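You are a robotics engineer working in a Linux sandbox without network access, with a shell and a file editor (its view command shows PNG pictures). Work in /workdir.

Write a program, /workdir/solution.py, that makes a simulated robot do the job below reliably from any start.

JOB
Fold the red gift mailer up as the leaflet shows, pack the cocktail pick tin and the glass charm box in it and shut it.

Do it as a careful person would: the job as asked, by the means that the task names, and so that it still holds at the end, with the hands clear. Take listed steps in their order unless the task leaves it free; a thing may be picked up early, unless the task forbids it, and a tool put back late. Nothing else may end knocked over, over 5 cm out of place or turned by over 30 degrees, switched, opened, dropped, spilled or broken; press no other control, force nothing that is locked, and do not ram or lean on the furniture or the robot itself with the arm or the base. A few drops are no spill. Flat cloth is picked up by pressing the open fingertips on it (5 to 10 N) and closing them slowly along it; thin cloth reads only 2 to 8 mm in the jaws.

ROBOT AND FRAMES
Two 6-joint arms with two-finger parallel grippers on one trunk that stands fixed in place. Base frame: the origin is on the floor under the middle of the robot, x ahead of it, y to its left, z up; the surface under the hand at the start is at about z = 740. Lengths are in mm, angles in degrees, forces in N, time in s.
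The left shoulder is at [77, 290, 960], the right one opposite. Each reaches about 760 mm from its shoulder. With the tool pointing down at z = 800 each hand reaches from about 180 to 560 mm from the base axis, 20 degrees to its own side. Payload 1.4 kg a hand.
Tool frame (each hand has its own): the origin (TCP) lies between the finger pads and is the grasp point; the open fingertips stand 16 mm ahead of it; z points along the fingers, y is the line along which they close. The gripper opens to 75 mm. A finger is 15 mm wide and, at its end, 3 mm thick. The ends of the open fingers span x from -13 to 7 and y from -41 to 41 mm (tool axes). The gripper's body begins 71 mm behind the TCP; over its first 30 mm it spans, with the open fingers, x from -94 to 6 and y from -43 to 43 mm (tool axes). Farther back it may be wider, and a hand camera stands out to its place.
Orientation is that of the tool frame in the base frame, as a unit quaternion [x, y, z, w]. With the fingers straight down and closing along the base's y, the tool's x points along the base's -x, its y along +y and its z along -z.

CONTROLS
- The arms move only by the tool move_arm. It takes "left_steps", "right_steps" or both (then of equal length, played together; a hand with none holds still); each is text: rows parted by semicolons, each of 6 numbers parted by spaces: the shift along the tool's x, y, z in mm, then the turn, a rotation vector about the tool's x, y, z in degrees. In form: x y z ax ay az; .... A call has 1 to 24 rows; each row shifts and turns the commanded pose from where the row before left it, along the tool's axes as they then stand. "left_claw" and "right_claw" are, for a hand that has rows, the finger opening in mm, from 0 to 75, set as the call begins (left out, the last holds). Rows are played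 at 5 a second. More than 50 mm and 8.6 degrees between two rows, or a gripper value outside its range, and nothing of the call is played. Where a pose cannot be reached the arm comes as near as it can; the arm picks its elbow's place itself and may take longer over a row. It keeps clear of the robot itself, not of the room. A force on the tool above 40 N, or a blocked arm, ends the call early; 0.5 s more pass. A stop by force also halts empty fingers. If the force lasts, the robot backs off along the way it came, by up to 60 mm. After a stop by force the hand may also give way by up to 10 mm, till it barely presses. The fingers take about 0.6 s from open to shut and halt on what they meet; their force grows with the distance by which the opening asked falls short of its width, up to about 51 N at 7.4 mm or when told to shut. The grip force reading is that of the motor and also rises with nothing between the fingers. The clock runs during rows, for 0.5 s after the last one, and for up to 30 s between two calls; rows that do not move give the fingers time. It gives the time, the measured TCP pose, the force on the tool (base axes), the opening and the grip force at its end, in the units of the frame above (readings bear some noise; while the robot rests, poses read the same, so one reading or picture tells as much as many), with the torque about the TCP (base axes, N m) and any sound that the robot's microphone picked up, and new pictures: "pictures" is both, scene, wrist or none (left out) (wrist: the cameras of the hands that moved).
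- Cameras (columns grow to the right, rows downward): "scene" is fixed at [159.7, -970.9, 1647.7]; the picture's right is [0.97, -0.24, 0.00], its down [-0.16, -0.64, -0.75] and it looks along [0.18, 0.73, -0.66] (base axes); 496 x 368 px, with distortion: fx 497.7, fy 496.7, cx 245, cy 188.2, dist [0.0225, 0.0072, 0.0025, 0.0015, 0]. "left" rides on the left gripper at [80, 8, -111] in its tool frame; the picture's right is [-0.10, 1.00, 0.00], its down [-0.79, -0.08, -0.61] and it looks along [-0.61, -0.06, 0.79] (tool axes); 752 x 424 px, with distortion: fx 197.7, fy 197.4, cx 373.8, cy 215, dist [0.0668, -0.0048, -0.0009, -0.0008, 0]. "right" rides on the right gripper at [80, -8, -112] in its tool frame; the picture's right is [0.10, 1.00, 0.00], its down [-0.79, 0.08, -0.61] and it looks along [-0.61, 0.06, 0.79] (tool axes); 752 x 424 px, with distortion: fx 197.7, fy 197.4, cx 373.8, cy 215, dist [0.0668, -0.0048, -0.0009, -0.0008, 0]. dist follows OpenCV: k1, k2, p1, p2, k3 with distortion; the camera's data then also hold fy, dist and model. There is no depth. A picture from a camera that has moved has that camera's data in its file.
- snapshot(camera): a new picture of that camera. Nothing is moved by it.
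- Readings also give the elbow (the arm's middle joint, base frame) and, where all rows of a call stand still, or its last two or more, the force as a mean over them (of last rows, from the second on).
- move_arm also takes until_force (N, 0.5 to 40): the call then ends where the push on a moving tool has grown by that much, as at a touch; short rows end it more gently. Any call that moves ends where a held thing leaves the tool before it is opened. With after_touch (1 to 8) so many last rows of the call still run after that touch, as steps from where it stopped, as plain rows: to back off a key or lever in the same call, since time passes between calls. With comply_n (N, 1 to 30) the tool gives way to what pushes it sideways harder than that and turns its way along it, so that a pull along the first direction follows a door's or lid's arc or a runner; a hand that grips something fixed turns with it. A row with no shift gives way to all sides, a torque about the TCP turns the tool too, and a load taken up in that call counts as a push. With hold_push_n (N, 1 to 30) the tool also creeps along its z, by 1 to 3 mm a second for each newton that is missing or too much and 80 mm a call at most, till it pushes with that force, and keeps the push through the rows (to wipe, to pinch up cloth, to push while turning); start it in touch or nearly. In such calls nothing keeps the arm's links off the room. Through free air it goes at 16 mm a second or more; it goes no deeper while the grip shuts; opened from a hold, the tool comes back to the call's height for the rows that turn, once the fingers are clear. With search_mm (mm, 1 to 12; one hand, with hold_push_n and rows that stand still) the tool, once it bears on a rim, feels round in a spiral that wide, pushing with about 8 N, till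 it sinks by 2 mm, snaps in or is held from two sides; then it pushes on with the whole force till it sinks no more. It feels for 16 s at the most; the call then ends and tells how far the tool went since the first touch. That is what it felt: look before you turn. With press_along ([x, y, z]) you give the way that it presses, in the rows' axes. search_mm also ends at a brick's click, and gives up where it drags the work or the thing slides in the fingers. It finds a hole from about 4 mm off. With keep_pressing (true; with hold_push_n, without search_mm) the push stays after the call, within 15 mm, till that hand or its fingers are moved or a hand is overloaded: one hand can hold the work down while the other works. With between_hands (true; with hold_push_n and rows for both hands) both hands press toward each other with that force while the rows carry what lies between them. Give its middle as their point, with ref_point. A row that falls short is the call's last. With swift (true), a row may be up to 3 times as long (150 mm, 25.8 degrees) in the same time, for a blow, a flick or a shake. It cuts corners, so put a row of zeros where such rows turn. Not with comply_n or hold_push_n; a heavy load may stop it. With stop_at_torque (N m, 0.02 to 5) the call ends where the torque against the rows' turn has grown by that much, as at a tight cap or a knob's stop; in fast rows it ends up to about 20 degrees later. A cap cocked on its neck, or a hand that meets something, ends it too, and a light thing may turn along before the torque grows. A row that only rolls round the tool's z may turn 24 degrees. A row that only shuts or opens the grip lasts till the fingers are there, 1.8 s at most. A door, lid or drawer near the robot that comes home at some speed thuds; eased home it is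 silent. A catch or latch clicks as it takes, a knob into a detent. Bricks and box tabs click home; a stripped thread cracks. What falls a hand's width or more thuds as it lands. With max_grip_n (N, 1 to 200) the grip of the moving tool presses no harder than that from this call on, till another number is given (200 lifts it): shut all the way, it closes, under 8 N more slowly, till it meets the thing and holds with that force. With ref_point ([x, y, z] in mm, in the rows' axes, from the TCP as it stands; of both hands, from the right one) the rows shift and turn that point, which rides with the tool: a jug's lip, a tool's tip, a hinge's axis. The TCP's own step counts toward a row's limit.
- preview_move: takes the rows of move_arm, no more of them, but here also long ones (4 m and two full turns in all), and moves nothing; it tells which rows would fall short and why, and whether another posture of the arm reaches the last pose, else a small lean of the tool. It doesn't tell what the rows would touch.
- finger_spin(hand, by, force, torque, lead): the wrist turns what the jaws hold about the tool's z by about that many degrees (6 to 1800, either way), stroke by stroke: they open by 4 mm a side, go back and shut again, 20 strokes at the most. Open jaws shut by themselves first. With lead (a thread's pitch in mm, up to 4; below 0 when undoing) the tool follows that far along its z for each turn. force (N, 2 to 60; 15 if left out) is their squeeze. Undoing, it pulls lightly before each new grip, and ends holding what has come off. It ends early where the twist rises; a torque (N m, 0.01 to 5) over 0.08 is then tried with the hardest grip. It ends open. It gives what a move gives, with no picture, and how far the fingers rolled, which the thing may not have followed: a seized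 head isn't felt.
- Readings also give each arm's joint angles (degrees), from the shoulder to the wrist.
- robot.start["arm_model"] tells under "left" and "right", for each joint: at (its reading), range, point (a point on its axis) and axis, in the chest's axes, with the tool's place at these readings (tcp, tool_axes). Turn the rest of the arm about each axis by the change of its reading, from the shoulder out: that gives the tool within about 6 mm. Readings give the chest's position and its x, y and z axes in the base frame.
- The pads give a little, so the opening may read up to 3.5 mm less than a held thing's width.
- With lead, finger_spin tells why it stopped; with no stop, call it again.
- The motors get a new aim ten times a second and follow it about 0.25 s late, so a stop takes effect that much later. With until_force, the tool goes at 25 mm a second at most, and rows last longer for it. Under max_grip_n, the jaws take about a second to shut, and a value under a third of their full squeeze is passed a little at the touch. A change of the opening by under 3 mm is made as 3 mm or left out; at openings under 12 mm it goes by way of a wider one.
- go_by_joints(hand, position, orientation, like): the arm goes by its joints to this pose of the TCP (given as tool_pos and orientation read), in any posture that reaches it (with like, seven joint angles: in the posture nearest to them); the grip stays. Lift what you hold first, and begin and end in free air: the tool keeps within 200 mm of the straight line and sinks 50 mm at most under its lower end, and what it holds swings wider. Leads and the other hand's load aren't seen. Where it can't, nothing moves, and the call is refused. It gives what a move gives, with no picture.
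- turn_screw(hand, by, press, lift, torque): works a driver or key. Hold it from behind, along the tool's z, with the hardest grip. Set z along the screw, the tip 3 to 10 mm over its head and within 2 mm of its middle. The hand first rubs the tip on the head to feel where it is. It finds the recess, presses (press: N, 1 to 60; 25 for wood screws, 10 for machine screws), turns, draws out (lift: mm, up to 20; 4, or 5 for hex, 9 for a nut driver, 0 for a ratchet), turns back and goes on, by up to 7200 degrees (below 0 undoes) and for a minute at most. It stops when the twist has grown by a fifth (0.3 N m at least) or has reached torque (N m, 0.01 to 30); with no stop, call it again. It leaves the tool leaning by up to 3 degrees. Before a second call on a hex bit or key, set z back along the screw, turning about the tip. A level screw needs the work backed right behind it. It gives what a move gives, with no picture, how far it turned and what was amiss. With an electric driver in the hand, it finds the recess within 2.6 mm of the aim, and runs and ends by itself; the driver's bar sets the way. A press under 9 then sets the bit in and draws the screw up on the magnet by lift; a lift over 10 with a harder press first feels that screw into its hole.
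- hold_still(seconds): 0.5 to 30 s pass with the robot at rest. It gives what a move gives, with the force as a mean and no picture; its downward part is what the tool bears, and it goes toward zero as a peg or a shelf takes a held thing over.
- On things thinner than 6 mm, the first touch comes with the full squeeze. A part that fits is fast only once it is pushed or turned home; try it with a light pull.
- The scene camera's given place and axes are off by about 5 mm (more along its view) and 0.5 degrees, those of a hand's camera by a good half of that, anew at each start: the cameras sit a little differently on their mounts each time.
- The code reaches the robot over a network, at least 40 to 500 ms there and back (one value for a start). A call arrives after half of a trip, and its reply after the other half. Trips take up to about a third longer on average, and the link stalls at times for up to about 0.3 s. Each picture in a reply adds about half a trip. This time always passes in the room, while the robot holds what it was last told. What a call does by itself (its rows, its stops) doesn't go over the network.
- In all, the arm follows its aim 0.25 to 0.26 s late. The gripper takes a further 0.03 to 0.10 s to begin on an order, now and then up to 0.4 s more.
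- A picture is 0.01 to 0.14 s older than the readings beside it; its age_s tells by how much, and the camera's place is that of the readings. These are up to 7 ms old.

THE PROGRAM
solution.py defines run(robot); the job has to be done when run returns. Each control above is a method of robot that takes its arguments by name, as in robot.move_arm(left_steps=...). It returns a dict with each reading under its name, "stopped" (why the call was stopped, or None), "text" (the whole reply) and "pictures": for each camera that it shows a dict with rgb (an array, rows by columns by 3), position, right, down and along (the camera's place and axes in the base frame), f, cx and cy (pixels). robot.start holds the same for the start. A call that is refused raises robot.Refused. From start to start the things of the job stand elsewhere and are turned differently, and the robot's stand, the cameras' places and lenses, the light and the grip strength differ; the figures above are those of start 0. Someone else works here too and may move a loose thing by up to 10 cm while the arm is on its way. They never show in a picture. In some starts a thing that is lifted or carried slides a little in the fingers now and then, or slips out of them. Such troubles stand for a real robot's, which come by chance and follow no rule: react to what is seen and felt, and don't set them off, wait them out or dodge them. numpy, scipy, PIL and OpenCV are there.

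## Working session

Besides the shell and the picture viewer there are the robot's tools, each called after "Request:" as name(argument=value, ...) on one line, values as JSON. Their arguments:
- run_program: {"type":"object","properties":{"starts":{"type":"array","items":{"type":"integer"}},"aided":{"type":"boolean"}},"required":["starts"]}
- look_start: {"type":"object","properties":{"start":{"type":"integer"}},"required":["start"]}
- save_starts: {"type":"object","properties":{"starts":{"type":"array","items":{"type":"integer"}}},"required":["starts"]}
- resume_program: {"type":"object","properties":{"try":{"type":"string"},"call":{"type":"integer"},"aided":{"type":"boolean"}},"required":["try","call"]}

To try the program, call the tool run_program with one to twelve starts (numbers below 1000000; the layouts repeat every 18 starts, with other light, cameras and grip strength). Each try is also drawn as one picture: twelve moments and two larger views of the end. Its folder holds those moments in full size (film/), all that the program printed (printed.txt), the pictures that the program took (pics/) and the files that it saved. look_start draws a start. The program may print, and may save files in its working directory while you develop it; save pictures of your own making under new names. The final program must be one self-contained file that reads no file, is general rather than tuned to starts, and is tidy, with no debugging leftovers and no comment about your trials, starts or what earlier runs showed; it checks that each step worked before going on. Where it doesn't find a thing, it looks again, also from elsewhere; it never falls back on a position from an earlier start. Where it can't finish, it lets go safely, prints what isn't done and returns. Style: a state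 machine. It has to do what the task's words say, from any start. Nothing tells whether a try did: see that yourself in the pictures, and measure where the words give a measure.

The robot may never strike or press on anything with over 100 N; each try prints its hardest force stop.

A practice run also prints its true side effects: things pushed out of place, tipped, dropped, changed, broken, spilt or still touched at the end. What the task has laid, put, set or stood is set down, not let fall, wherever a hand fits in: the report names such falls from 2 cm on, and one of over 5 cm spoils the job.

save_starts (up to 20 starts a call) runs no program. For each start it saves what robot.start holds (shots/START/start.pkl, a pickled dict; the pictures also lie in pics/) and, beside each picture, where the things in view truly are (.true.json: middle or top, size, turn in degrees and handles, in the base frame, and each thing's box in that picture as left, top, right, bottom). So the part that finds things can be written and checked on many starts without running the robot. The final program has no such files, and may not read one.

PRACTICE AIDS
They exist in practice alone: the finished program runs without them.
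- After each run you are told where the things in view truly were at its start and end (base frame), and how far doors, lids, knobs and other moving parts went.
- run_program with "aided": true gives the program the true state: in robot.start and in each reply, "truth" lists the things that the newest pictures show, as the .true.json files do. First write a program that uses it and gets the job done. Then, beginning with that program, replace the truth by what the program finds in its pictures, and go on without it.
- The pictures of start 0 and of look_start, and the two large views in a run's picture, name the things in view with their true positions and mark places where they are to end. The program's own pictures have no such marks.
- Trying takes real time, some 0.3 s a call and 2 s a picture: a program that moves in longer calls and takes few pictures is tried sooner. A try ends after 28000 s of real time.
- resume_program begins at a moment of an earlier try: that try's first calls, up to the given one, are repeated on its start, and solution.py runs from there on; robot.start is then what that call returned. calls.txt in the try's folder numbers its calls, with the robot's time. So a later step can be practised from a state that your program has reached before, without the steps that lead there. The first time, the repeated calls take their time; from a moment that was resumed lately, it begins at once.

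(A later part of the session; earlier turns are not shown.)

View /workdir/v/a.png

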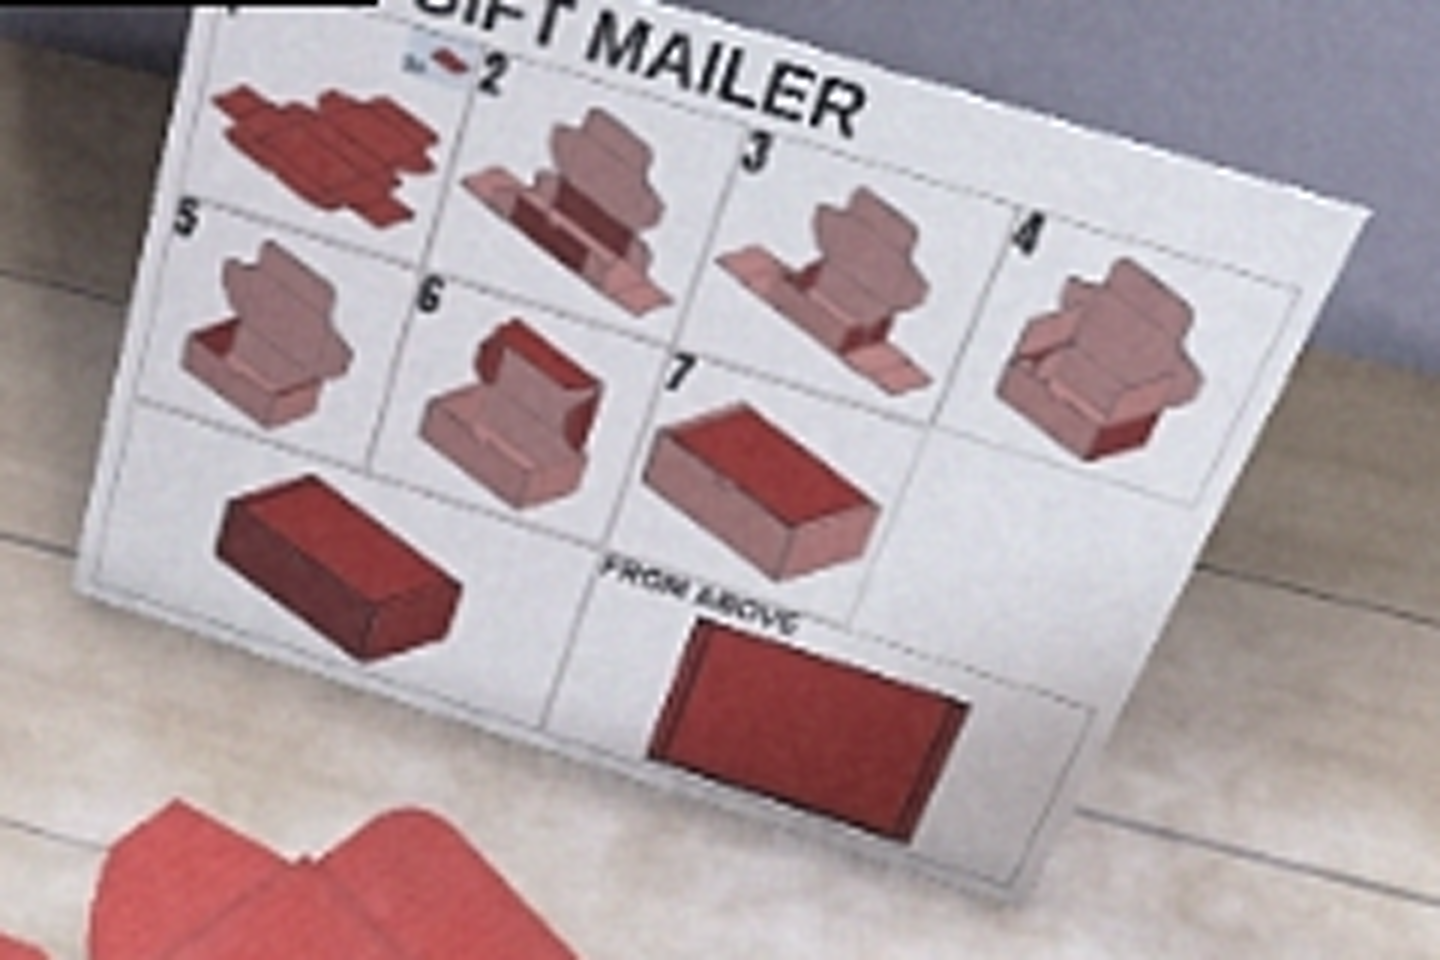

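```bash
cd /workdir; pip list 2>/dev/null | head -30; cat > lib0.py <<'E'
import numpy as np, cv2, pickle, time, json
from scipy.spatial.transform import Rotation as Rot
np.set_printoptions(precision=1, suppress=True, linewidth=200)
SIDES=('left','right')
def rv(v): return Rot.from_rotvec(np.radians(v)).as_matrix()
def lg(R): return np.degrees(Rot.from_matrix(R).as_rotvec())
def unit(v): v=np.array(v,float); return v/np.linalg.norm(v)
def frame(z,x):
    z=unit(z); x=unit(np.array(x,float)-np.dot(x,z)*z); return np.column_stack([x,np.cross(z,x),z])
DOWN=frame([0,0,-1],[-1,0,0])
class Bot:
    def __init__(s,robot):
        s.r=robot; s.last=robot.start; s.log=[]
        s.cmd={h:s.meas(h) for h in SIDES}
    def meas(s,h):
        return np.array(s.last[h+'_tool_pos'],float),Rot.from_quat(s.last[h+'_orientation']).as_matrix()
    def rows(s,h,way,n=None,lin=25,ang=8):
        p,R=s.cmd[h]; out=[]
        for (p1,R1) in way:
            p1=np.array(p1,float)
            w=lg(R.T@R1); k=n or max(1,int(np.ceil(max(np.linalg.norm(p1-p)/lin,np.linalg.norm(w)/ang))))
            d=(p1-p)/k
            for i in range(k):
                out.append(np.r_[R.T@d,w/k]); R=R@rv(w/k); p=p+d
        return out
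    def go(s,left=None,right=None,lin=25,ang=8,still=0,**kw):
        rows={h:s.rows(h,w if isinstance(w,list) else [w],lin=lin,ang=ang) for h,w in (('left',left),('right',right)) if w is not None}
        n=max(len(r) for r in rows.values())+still
        for h in rows: rows[h]+= [np.zeros(6)]*(n-len(rows[h]))
        pics=kw.pop('pictures',None)
        for i in range(0,n,24):
            a={h+'_steps':';'.join(' '.join('%.3f'%x for x in r) for r in rows[h][i:i+24]) for h in rows}
            if pics and i+24>=n: a['pictures']=pics
            s.last=s.r.move_arm(**a,**kw); s.log.append(s.last)
            for h in rows:
                p,R=s.cmd[h]
                for r in rows[h][i:i+24]: p=p+R@r[:3]; R=R@rv(r[3:])
                s.cmd[h]=(p,R)
            if s.last['stopped']:
                print('STOPPED',s.last['stopped'])
                for h in rows: s.cmd[h]=s.meas(h)
                break
        return s.last
    def show(s,tag=''):
        o=f"{tag} t={s.last['clock']}"
        for h in SIDES:
            p,R=s.meas(h); c,C=s.cmd[h]
            o+=f" | {h[0]} {p} e{p-c} {lg(R@C.T)} F{np.array(s.last[h+'_ft_force'])} o{s.last[h+'_opening']}"
        print(o)
    def snap(s,c):
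        r=s.r.snapshot(camera=c); s.log.append(r); return r
    def save(s): pickle.dump(s.log,open('log.pkl','wb'))
E
cat > e1.py <<'E'
def run(robot):
    b=Bot(robot); t0=time.time()
    import os; print(os.getcwd())
    print([k for k in robot.start]); 
    print([t['name'] for t in robot.start['truth']] if isinstance(robot.start['truth'],list) else robot.start['truth'].keys())
    b.go(left=([330,170,900],DOWN),right=([360,-250,900],DOWN),pictures='both'); b.show()
    print(b.last['text'])
    b.go(left=([330,170,900],DOWN),right=([360,-250,900],DOWN),still=3); b.show()
    # leaflet
    R=rv([0,-35,0])@DOWN
    b.go(right=([480,-30,960],R),left=([330,300,900],DOWN),pictures='both'); b.show()
    R=rv([0,0,-35])@DOWN
    b.go(right=([360,-250,900],DOWN),left=([370,120,800],R),pictures='both'); b.show()
    b.go(right=([340,-50,850],rv([0,0,70])@DOWN),left=([370,120,850],DOWN),pictures='both'); b.show()
    b.go(right=([340,-50,850],rv([0,0,70])@DOWN),left=([370,120,850],DOWN),left_claw=0,right_claw=0,still=4,pictures='both'); b.show()
    print(b.last['text'])
    print(time.time()-t0)
    b.save()
E
cat lib0.py e1.py > solution.py
```

```text
(no output)
```

Request:
run_program(starts=[3], aided=true)

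```text
start 3: the program ran to its end; ended at 16 s after 6 calls; force stops 0; side effects: none; picture: runs/002_start3/film.png
truly, at the start (base frame, mm): red gift mailer middle [371.0, 92.0, 741.0], turned -125.0 degrees; cocktail pick tin middle [424.0, 456.0, 749.0], turned -92.0 degrees; red gift mailer inside top [374.0, 89.0, 743.0], turned -125.0 degrees; glass charm box middle [438.0, -262.0, 750.0], turned -17.0 degrees; red gift mailer left front ear middle [366.0, 236.0, 741.0], turned to -0.0 degrees (shut 90.0, open 0.0); red gift mailer right lid wing middle [454.0, -95.0, 741.0], turned to 0.0 degrees (shut 90.0, open 0.0); red gift mailer left inner wall middle [482.0, 251.0, 741.0], turned to 0.0 degrees (shut 90.0, open 0.0)
truly, at the end (base frame, mm): red gift mailer middle [371.0, 92.0, 741.0], turned -125.0 degrees; cocktail pick tin middle [424.0, 456.0, 749.0], turned -92.0 degrees; red gift mailer inside top [374.0, 89.0, 743.0], turned -125.0 degrees; glass charm box middle [438.0, -262.0, 750.0], turned -17.0 degrees; red gift mailer right back ear middle [376.0, -52.0, 741.0], turned to 0.0 degrees (shut 90.0, open 0.0); red gift mailer front wall middle [299.0, 142.0, 741.0], turned to 0.0 degrees (shut 90.0, open 0.0); red gift mailer right outer wall middle [300.0, -11.0, 741.0], turned to -0.0 degrees (shut 90.0, open 0.0); red gift mailer right wall top middle [280.0, -39.0, 741.0], turned to 0.0 degrees (shut 90.0, open 0.0); red gift mailer right inner wall middle [260.0, -67.0, 741.0], turned to 0.0 degrees (shut 90.0, open 0.0); red gift mailer left outer wall middle [443.0, 194.0, 741.0], turned to -0.0 degrees (shut 90.0, open 0.0); red gift mailer back wall middle [443.0, 41.0, 741.0], turned to -0.0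 degrees (shut 90.0, open 0.0); red gift mailer left front ear middle [366.0, 236.0, 741.0], turned to -0.0 degrees (shut 90.0, open 0.0); red gift mailer right lid wing middle [454.0, -95.0, 741.0], turned to 0.0 degrees (shut 90.0, open 0.0); red gift mailer left wall top middle [463.0, 223.0, 741.0], turned to 0.0 degrees (shut 90.0, open 0.0); red gift mailer left back ear middle [508.0, 136.0, 741.0], turned to 0.0 degrees (shut 90.0, open 0.0); red gift mailer right front ear middle [234.0, 47.0, 741.0], turned to -0.0 degrees (shut 90.0, open 0.0)
truly, parts that move: red gift mailer left front ear turns from 90 (shut) to 0 (open) degrees: -0 at the start, -0 to -0 on the way, -0 at the end; red gift mailer right lid wing turns from 90 (shut) to 0 (open) degrees: 0 at the start, 0 to 0 on the way, 0 at the end; red gift mailer left inner wall turns from 90 (shut) to 0 (open) degrees: 0 at the start, 0 to 0 on the way, 0 at the end; red gift mailer front wall turns from 90 (shut) to 0 (open) degrees: 0 at the start, 0 to 0 on the way, 0 at the end; red gift mailer left outer wall turns from 90 (shut) to 0 (open) degrees: -0 at the start, -0 to -0 on the way, -0 at the end; red gift mailer left wall top turns from 90 (shut) to 0 (open) degrees: 0 at the start, 0 to 0 on the way, 0 at the end; red gift mailer right front ear turns from 90 (shut) to 0 (open) degrees: -0 at the start, -0 to -0 on the way, -0 at the end; red gift mailer back wall turns from 90 (shut) to 0 (open) degrees: -0 at the start, -0 to -0 on the way, -0 at the end
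.6, 3.2, -0.3]
left_moment: [-0.04, 0.05, -0.05]
left_opening: 75.1
left_finger_force: 0.1
left_joint angles: [22.4, 16.5, 0.0, 103.8, 60.3, 89.5, 22.2]
left_elbow: [148.0, 264.0, 1213.2]
right_tool_pos: [358.2, -251.8, 902.1]
right_orientation: [-0.002, 1.0, 0.002, -0.002]
right_ft_force: [1.4, -0.1, 1.3]
right_moment: [0.03, 0.06, 0.03]
right_opening: 75.1
right_finger_force: 0.1
right_joint angles: [8.0, 18.4, 0.0, 101.0, 60.7, 89.8, 7.8]
right_elbow: [161.9, -286.1, 1210.0]
left joints allow a turn about the tool's z of: [150.0, -90.0]
right joints allow a turn about the tool's z of: [110.0, -130.0]
chest position: [-0.1, -0.1, 959.9]
chest axes: [[1.0, 0.0, 0.0], [0.0, 1.0, 0.0], [0.0, 0.0, 1.0]]
 t=5.4 | l [324.5 171.1 902. ] e[-5.5  1.1  2. ] [-0.3  0.7 -0.2] F[-3.3  1.2 -0.9] o75.1 | r [ 358.2 -251.7  902. ] e[-1.8 -1.7  2. ] [0.2 0.2 0.2] F[1.4 0.  0.2] o75.1
 t=8.2 | l [328.9 296.7 899. ] e[-1.1 -3.3 -1. ] [-0.1  0.8  0.2] F[ 4.5 -0.4  0.6] o75.1 | r [474.  -32.6 960.5] e[-6.  -2.6  0.5] [-0.   0.8  0.1] F[-6.4 -6.4 -2.9] o75.1
 t=11.0 | l [365.1 123.5 803.6] e[-4.9  3.5  3.6] [-0.1  0.1  0.9] F[-3.3  2.6  0. ] o75.1 | r [ 365.3 -249.9  899.4] e[ 5.3  0.1 -0.6] [-0.5 -0.7  0. ] F[ 3.2  0.7 -0.4] o75.1
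 t=13.5 | l [367.4 120.8 843.1] e[-2.6  0.8 -6.9] [ 0.3  0.8 -0.6] F[-0.5  0.3 -1.9] o75.1 | r [339.5 -52.7 851.6] e[-0.5 -2.7  1.6] [ 0.1 -0.3 -0.5] F[-3.2 -4.1 -0.9] o75.1
 t=15.7 | l [367.5 120.5 843.9] e[-2.5  0.5 -6.1] [ 0.3  0.7 -0.5] F[ 0.3  0.6 -1.1] o0.0 | r [340.3 -51.5 851.5] e[ 0.3 -1.5  1.5] [ 0.1 -0.5 -0.4] F[-1.9 -3.   0.1] o0.0
clock: 15.7
left_tool_pos: [367.5, 120.5, 843.9]
left_orientation: [0.004, 1.0, 0.003, -0.006]
left_ft_force: [0.3, 0.6, -1.1]
left_mean force: [-0.19, -0.56, -1.78]
left_moment: [-0.05, -0.03, -0.03]
left_opening: 0.0
left_finger_force: 42.1
left_joint angles: [27.1, 33.3, 0.0, 93.0, 54.4, 89.9, 26.5]
left_elbow: [206.9, 225.1, 1181.0]
right_tool_pos: [340.3, -51.5, 851.5]
right_orientation: [-0.571, 0.821, -0.002, 0.004]
right_ft_force: [-1.9, -3.0, 0.1]
right_mean force: [-2.61, -3.19, -0.11]
right_moment: [-0.01, -0.02, 0.0]
right_opening: 0.0
right_finger_force: 41.3
right_joint angles: [44.5, 35.6, 0.0, 87.2, 56.8, 90.3, -25.0]
right_elbow: [184.0, -178.0, 1175.0]
left joints allow a turn about the tool's z of: [10.0, -90.0]
right joints allow a turn about the tool's z of: [150.0, -90.0]
chest position: [-0.1, -0.1, 959.9]
chest axes: [[1.0, 0.0, 0.0], [0.0, 1.0, 0.0], [0.0, 0.0, 1.0]]
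18.33923649787903
```

```bash
cd /workdir; ls -R runs/002_start3 | head -60; head -c 1500 runs/002_start3/printed.txt; cat runs/002_start3/calls.txt | cut -c1-200; ls
```

```text
runs/002_start3:
calls.txt
film
film.png
log.pkl
pics
printed.txt
solution.py

runs/002_start3/film:
00_0s.png
01_4s.png
02_4s.png
03_8s.png
04_8s.png
05_11s.png
06_11s.png
07_13s.png
08_13s.png
09_16s.png
10_16s.png
11_16s.png

runs/002_start3/pics:
000_left.json
000_left.png
000_right.json
000_right.png
000_scene.json
000_scene.png
001_left.json
001_left.png
001_right.json
001_right.png
001_scene.json
001_scene.png
003_left.json
003_left.png
003_right.json
003_right.png
003_scene.json
003_scene.png
004_left.json
004_left.png
004_right.json
004_right.png
004_scene.json
004_scene.png
005_left.json
005_left.png
005_right.json
005_right.png
005_scene.json
005_scene.png
006_left.json
006_left.png
006_right.json
006_right.png
006_scene.json
006_scene.png
/workdir/runs/002_start3
['stopped', 'text', 'clock', 'left_tool_pos', 'left_orientation', 'left_ft_force', 'left_moment', 'left_opening', 'left_finger_force', 'left_joint angles', 'left_elbow', 'right_tool_pos', 'right_orientation', 'right_ft_force', 'right_moment', 'right_opening', 'right_finger_force', 'right_joint angles', 'right_elbow', 'chest position', 'chest axes', 'truth', 'pictures', 'arm_model']
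['red gift mailer', 'cocktail pick tin', 'red gift mailer inside', 'glass charm box', 'red gift mailer left front ear', 'red gift mailer right lid wing', 'red gift mailer left inner wall']
 t=4.0 | l [324.4 171.2 901.9] e[-5.6  1.2  1.9] [-0.3  0.7 -0.2] F[-4.6  3.2 -0.3] o75.1 | r [ 358.2 -251.8  902.1] e[-1.8 -1.8  2.1] [0.2 0.2 0.2] F[ 1.4 -0.1  1.3] o75.1
clock: 4.0
left_tool_pos: [324.4, 171.2, 901.9]
left_orientation: [0.002, 1.0, -0.003, -0.006]
left_ft_force: [-4.6, 3.2, -0.3]
left_moment: [-0.04, 0.05, -0.05]
left_opening: 75.1
left_finger_force: 0.1
left_joint angles: [22.4, 16.5, 0.0, 103.8, 60.3, 89.5, 22.2]
left_elbow: [148.0, 264.0, 1213.2]
right_tool_pos: [358.2, -251.8, 902.1]
right_orientation: [-0.002, 1.0, 0.002, -0.002]
right_ft_force: [1.4, -0.1, 1.3]
right_moment: [0.03, 0.06, 0.03]
right_opening: 75.1
right_finger_force: 0.1
right_joint angles: [8.0, 18.4, 0.0, 101.0, 60.7, 89.8, 7.8]
right_elbow: [161.9, -286.1, 1210.0]
left joints allow a turn about the tool's z of: [150.0, -90.0]
right joints allow a turn about the tool's z of: [110.0, -130.0]
ches1 4.0 s move_arm
2 5.4 s move_arm
3 8.2 s move_arm
4 11.0 s move_arm
5 13.5 s move_arm
6 15.7 s move_arm
e1.py
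geo0.py
lib0.py
pics
runs
shots
solution.py
start0
v
```

```bash
cd /workdir; cat > mont.py <<'E'
import sys,cv2,numpy as np,glob
def mont(ims,cols=2,w=752,out='v/a.png',labels=None):
    L=[]
    for i,im in enumerate(ims):
        if isinstance(im,str): lab=im.split('/')[-1]; im=cv2.imread(im)
        else: lab=labels[i] if labels else ''
        im=cv2.resize(im,(w,int(im.shape[0]*w/im.shape[1])),interpolation=cv2.INTER_CUBIC if w>im.shape[1] else cv2.INTER_AREA)
        cv2.putText(im,lab,(4,14),0,0.5,(0,255,255),1); L.append(im)
    rows=[]
    for i in range(0,len(L),cols):
        r=L[i:i+cols]; H=max(x.shape[0] for x in r)
        r=[np.pad(x,((0,H-x.shape[0]),(0,0),(0,0))) for x in r]+[np.zeros((H,w,3),np.uint8)]*(cols-len(r))
        rows.append(np.hstack(r))
    cv2.imwrite(out,np.vstack(rows))
if __name__=='__main__':
    d=sys.argv[1]; cols=int(sys.argv[2]); w=int(sys.argv[3])
    if d=='last': d=sorted(glob.glob('runs/*'))[-1]
    fs=[]
    for a in sys.argv[4:]: fs+=sorted(glob.glob(f'{d}/pics/{a}*.png') or glob.glob(f'{d}/{a}*.png'))
    mont(fs,cols,w)
E
python3 mont.py last 2 752 003_right 004_left 005_left 005_right 006_left 006_right 005_scene 006_scene
```

```text
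(no output)
```

View /workdir/v/a.png

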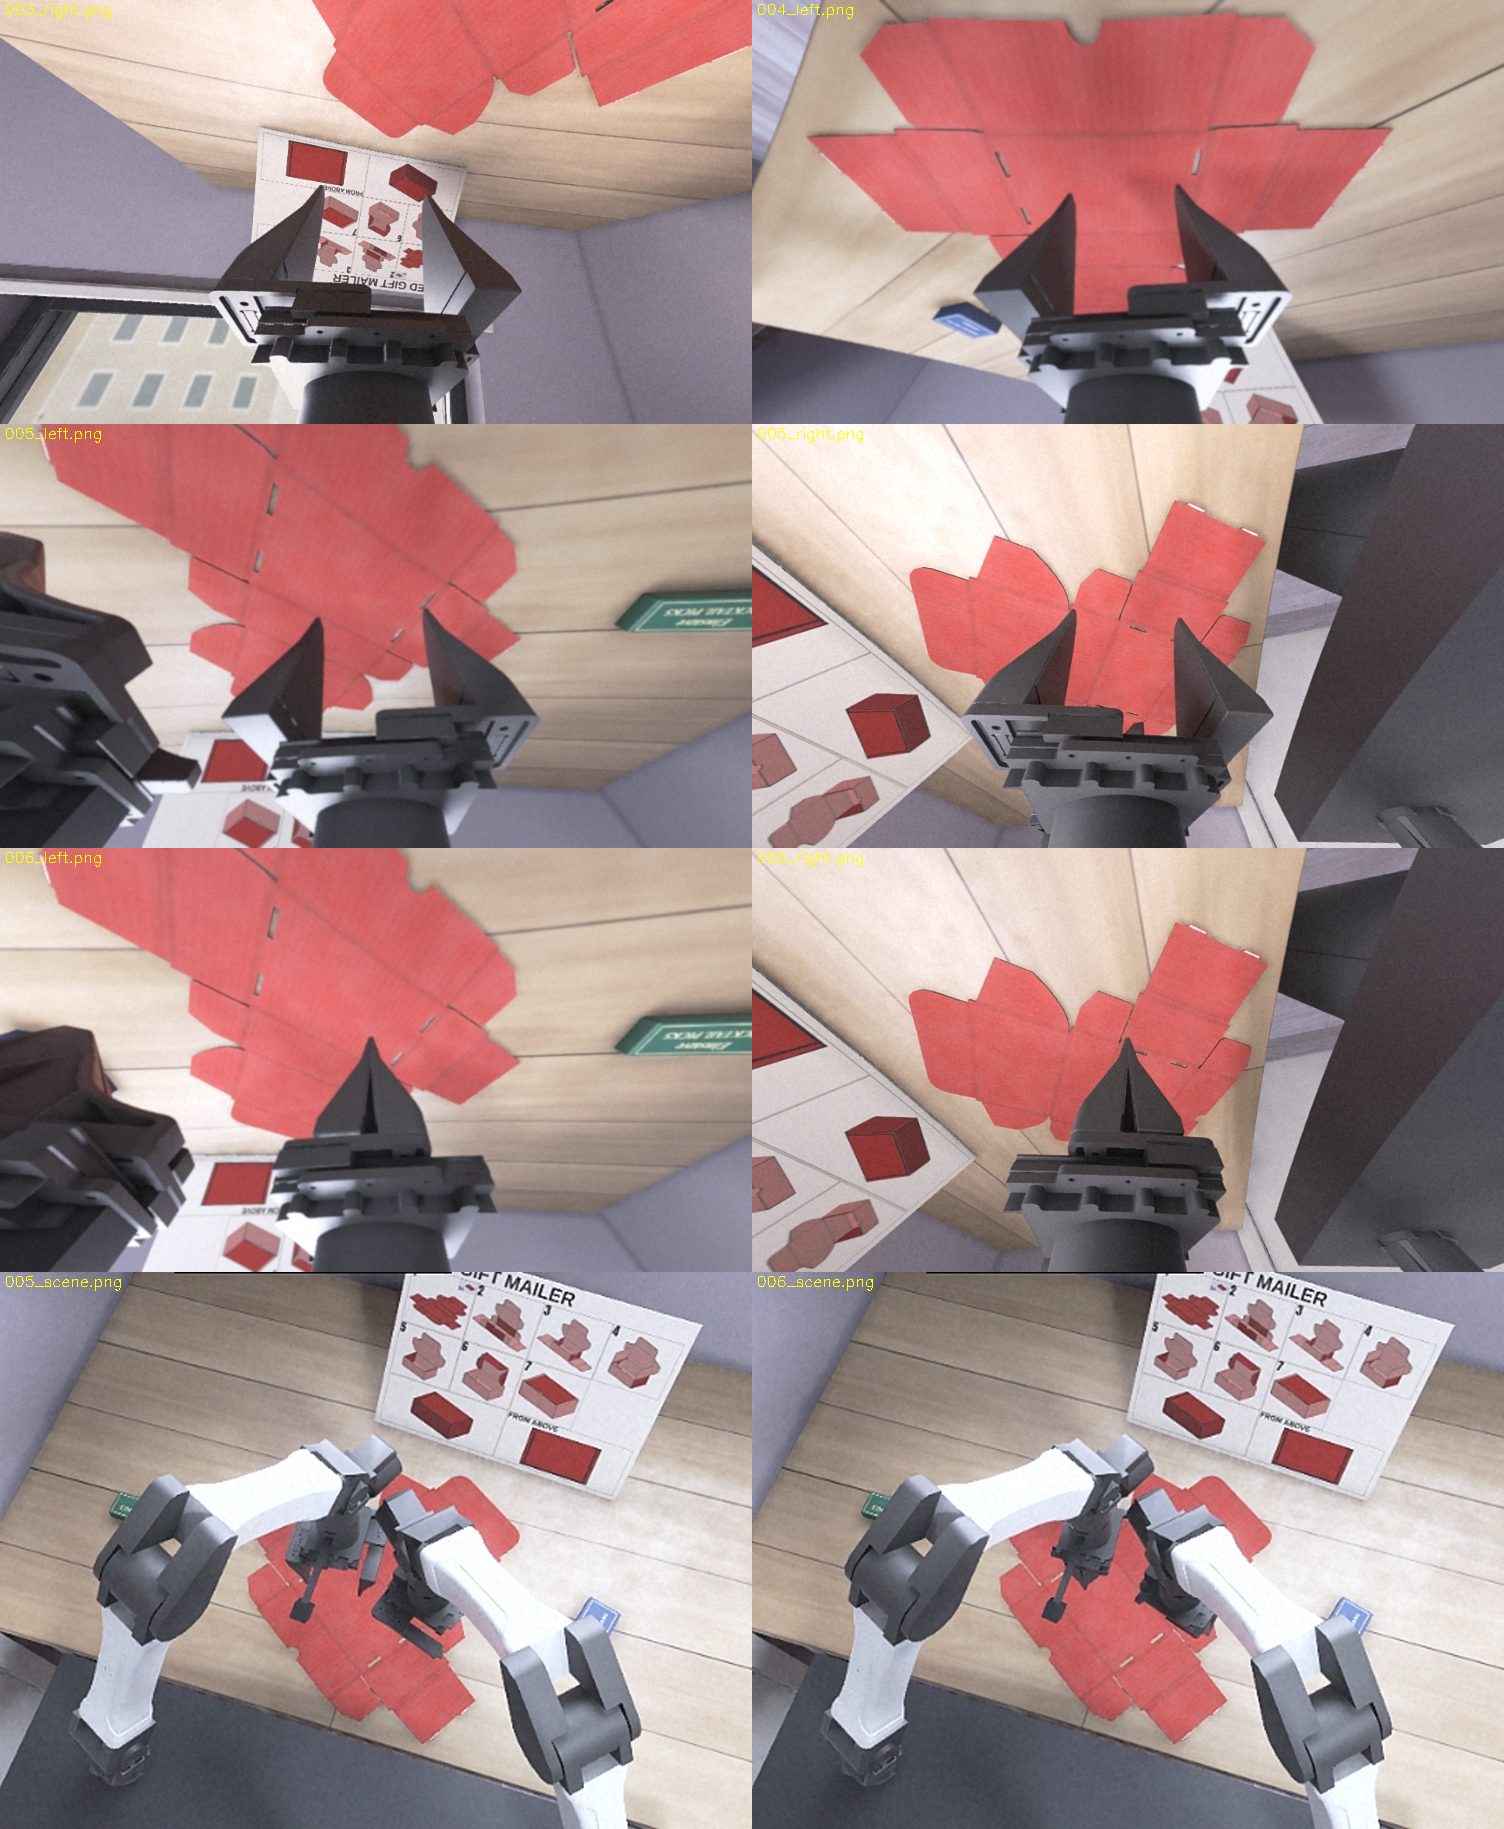

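```bash
cd /workdir; cat > cam.py <<'E'
import numpy as np, cv2, pickle
from scipy.spatial.transform import Rotation as Rot
def camRt(p): return np.column_stack([p['right'],p['down'],p['along']]),np.array(p['position'],float)
def proj_c(p,X):
    x=X[...,0]/X[...,2]; y=X[...,1]/X[...,2]; k1,k2,p1,p2,k3=p['dist']; r2=x*x+y*y
    g=1+k1*r2+k2*r2**2+k3*r2**3
    return np.stack([p['f']*(x*g+2*p1*x*y+p2*(r2+2*x*x))+p['cx'],p['fy']*(y*g+p1*(r2+2*y*y)+2*p2*x*y)+p['cy']],-1)
def proj(p,X,Rt=None):
    R,t=Rt or camRt(p); return proj_c(p,(np.array(X,float)-t)@R)
def Rz(a): return Rot.from_euler('z',a,degrees=True).as_matrix()
def rect(p,c,yaw,z=743,Rt=None,box=(-250,250,-140,310),sc=2):
    u,v=np.meshgrid(np.arange(box[0]*sc,box[1]*sc)/sc,np.arange(box[3]*sc,box[2]*sc,-1)/sc)
    X=np.stack([u,v,0*u],-1)@Rz(yaw).T+[c[0],c[1],z]
    q=proj(p,X,Rt).astype(np.float32)
    R,t=Rt or camRt(p); Xc=(X-t)@R; bad=(Xc[...,2]<1)|((Xc[...,0]**2+Xc[...,1]**2)>5*Xc[...,2]**2); q[bad]=-5
    return cv2.remap(p['rgb'],q[...,0],q[...,1],cv2.INTER_CUBIC)
E
python3 -c "
from cam import *
from mont import mont
L=pickle.load(open('runs/002_start3/log.pkl','rb'))
d=pickle.load(open('shots/3/start.pkl','rb'))
ims=[rect(d['pictures']['scene'],[371,92],-125),rect(L[0]['pictures']['left'],[371,92],-125),rect(L[3]['pictures']['left'],[371,92],-125),rect(L[5]['pictures']['right'],[371,92],-125)]
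for im in ims:
    for u in range(-250,251,50): cv2.line(im,((u+250)*2,0),((u+250)*2,900),(0,0,255),1)
    for v in range(-100,301,50): cv2.line(im,(0,(310-v)*2),(1000,(310-v)*2),(0,0,255),1)
mont([i[:,:,::-1].copy() for i in ims],2,750)
"
```

```text
(no output)
```

View /workdir/v/a.png

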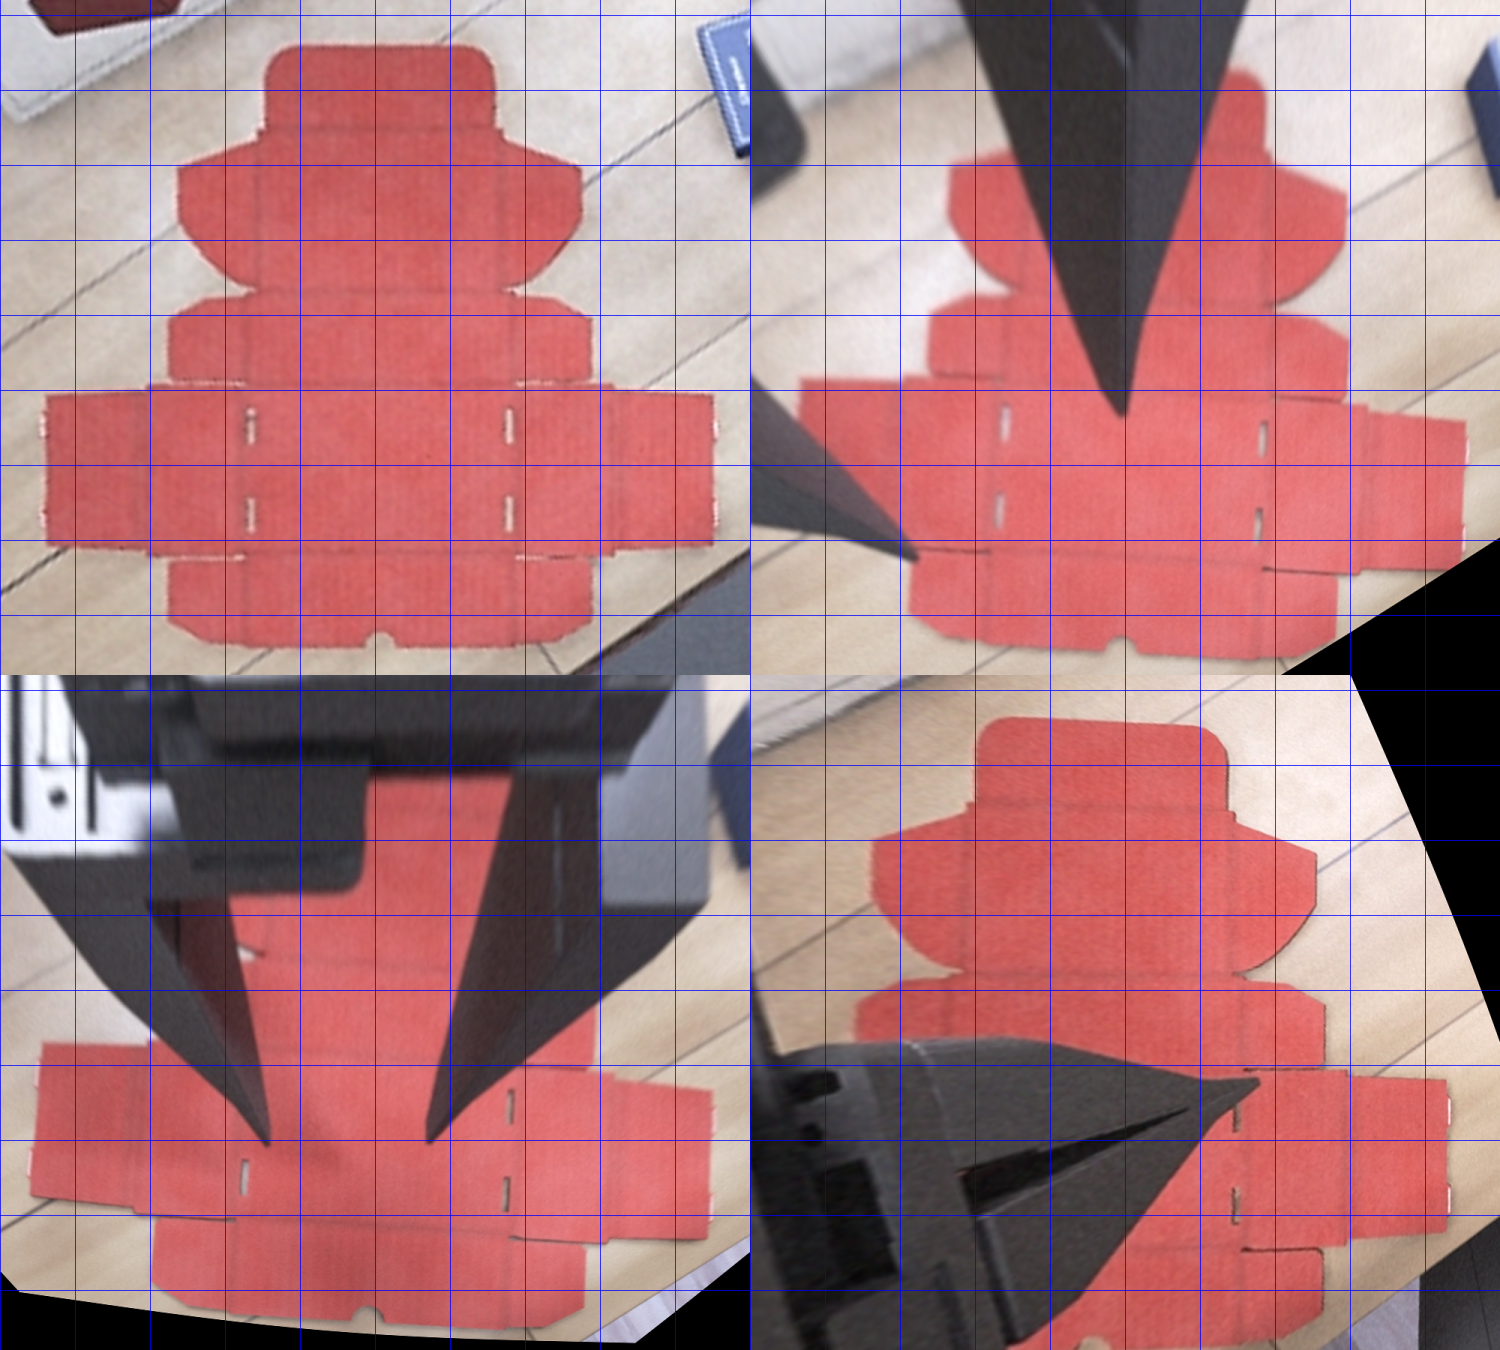

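```bash
cd /workdir; cat > e2.py <<'E'
def run(robot):
    b=Bot(robot); rng=np.random.default_rng(1)
    m=[t for t in robot.start['truth'] if t['name']=='red gift mailer'][0]; c=np.array(m['centre'])
    park={'left':([300,400,950],DOWN),'right':([300,-400,950],DOWN)}
    b.log.append(robot.start)
    b.go(**park,left_claw=0,right_claw=0,pictures='scene')
    for h,sg in (('left',1),('right',-1)):
        for i in range(16):
            p=c+[rng.uniform(-20,90),rng.uniform(-60,60)+sg*20,rng.uniform(50,130)]
            R=rv([0,0,-sg*rng.uniform(-10,100)])@rv([rng.uniform(-25,25),rng.uniform(-30,25),0])@DOWN
            b.go(**{h:(p,R)},lin=40,still=1); b.show(h)
            b.snap(h)
        b.go(**{h:park[h]},lin=40)
    b.save()
E
cat lib0.py e2.py > solution.py
```

```text
(no output)
```

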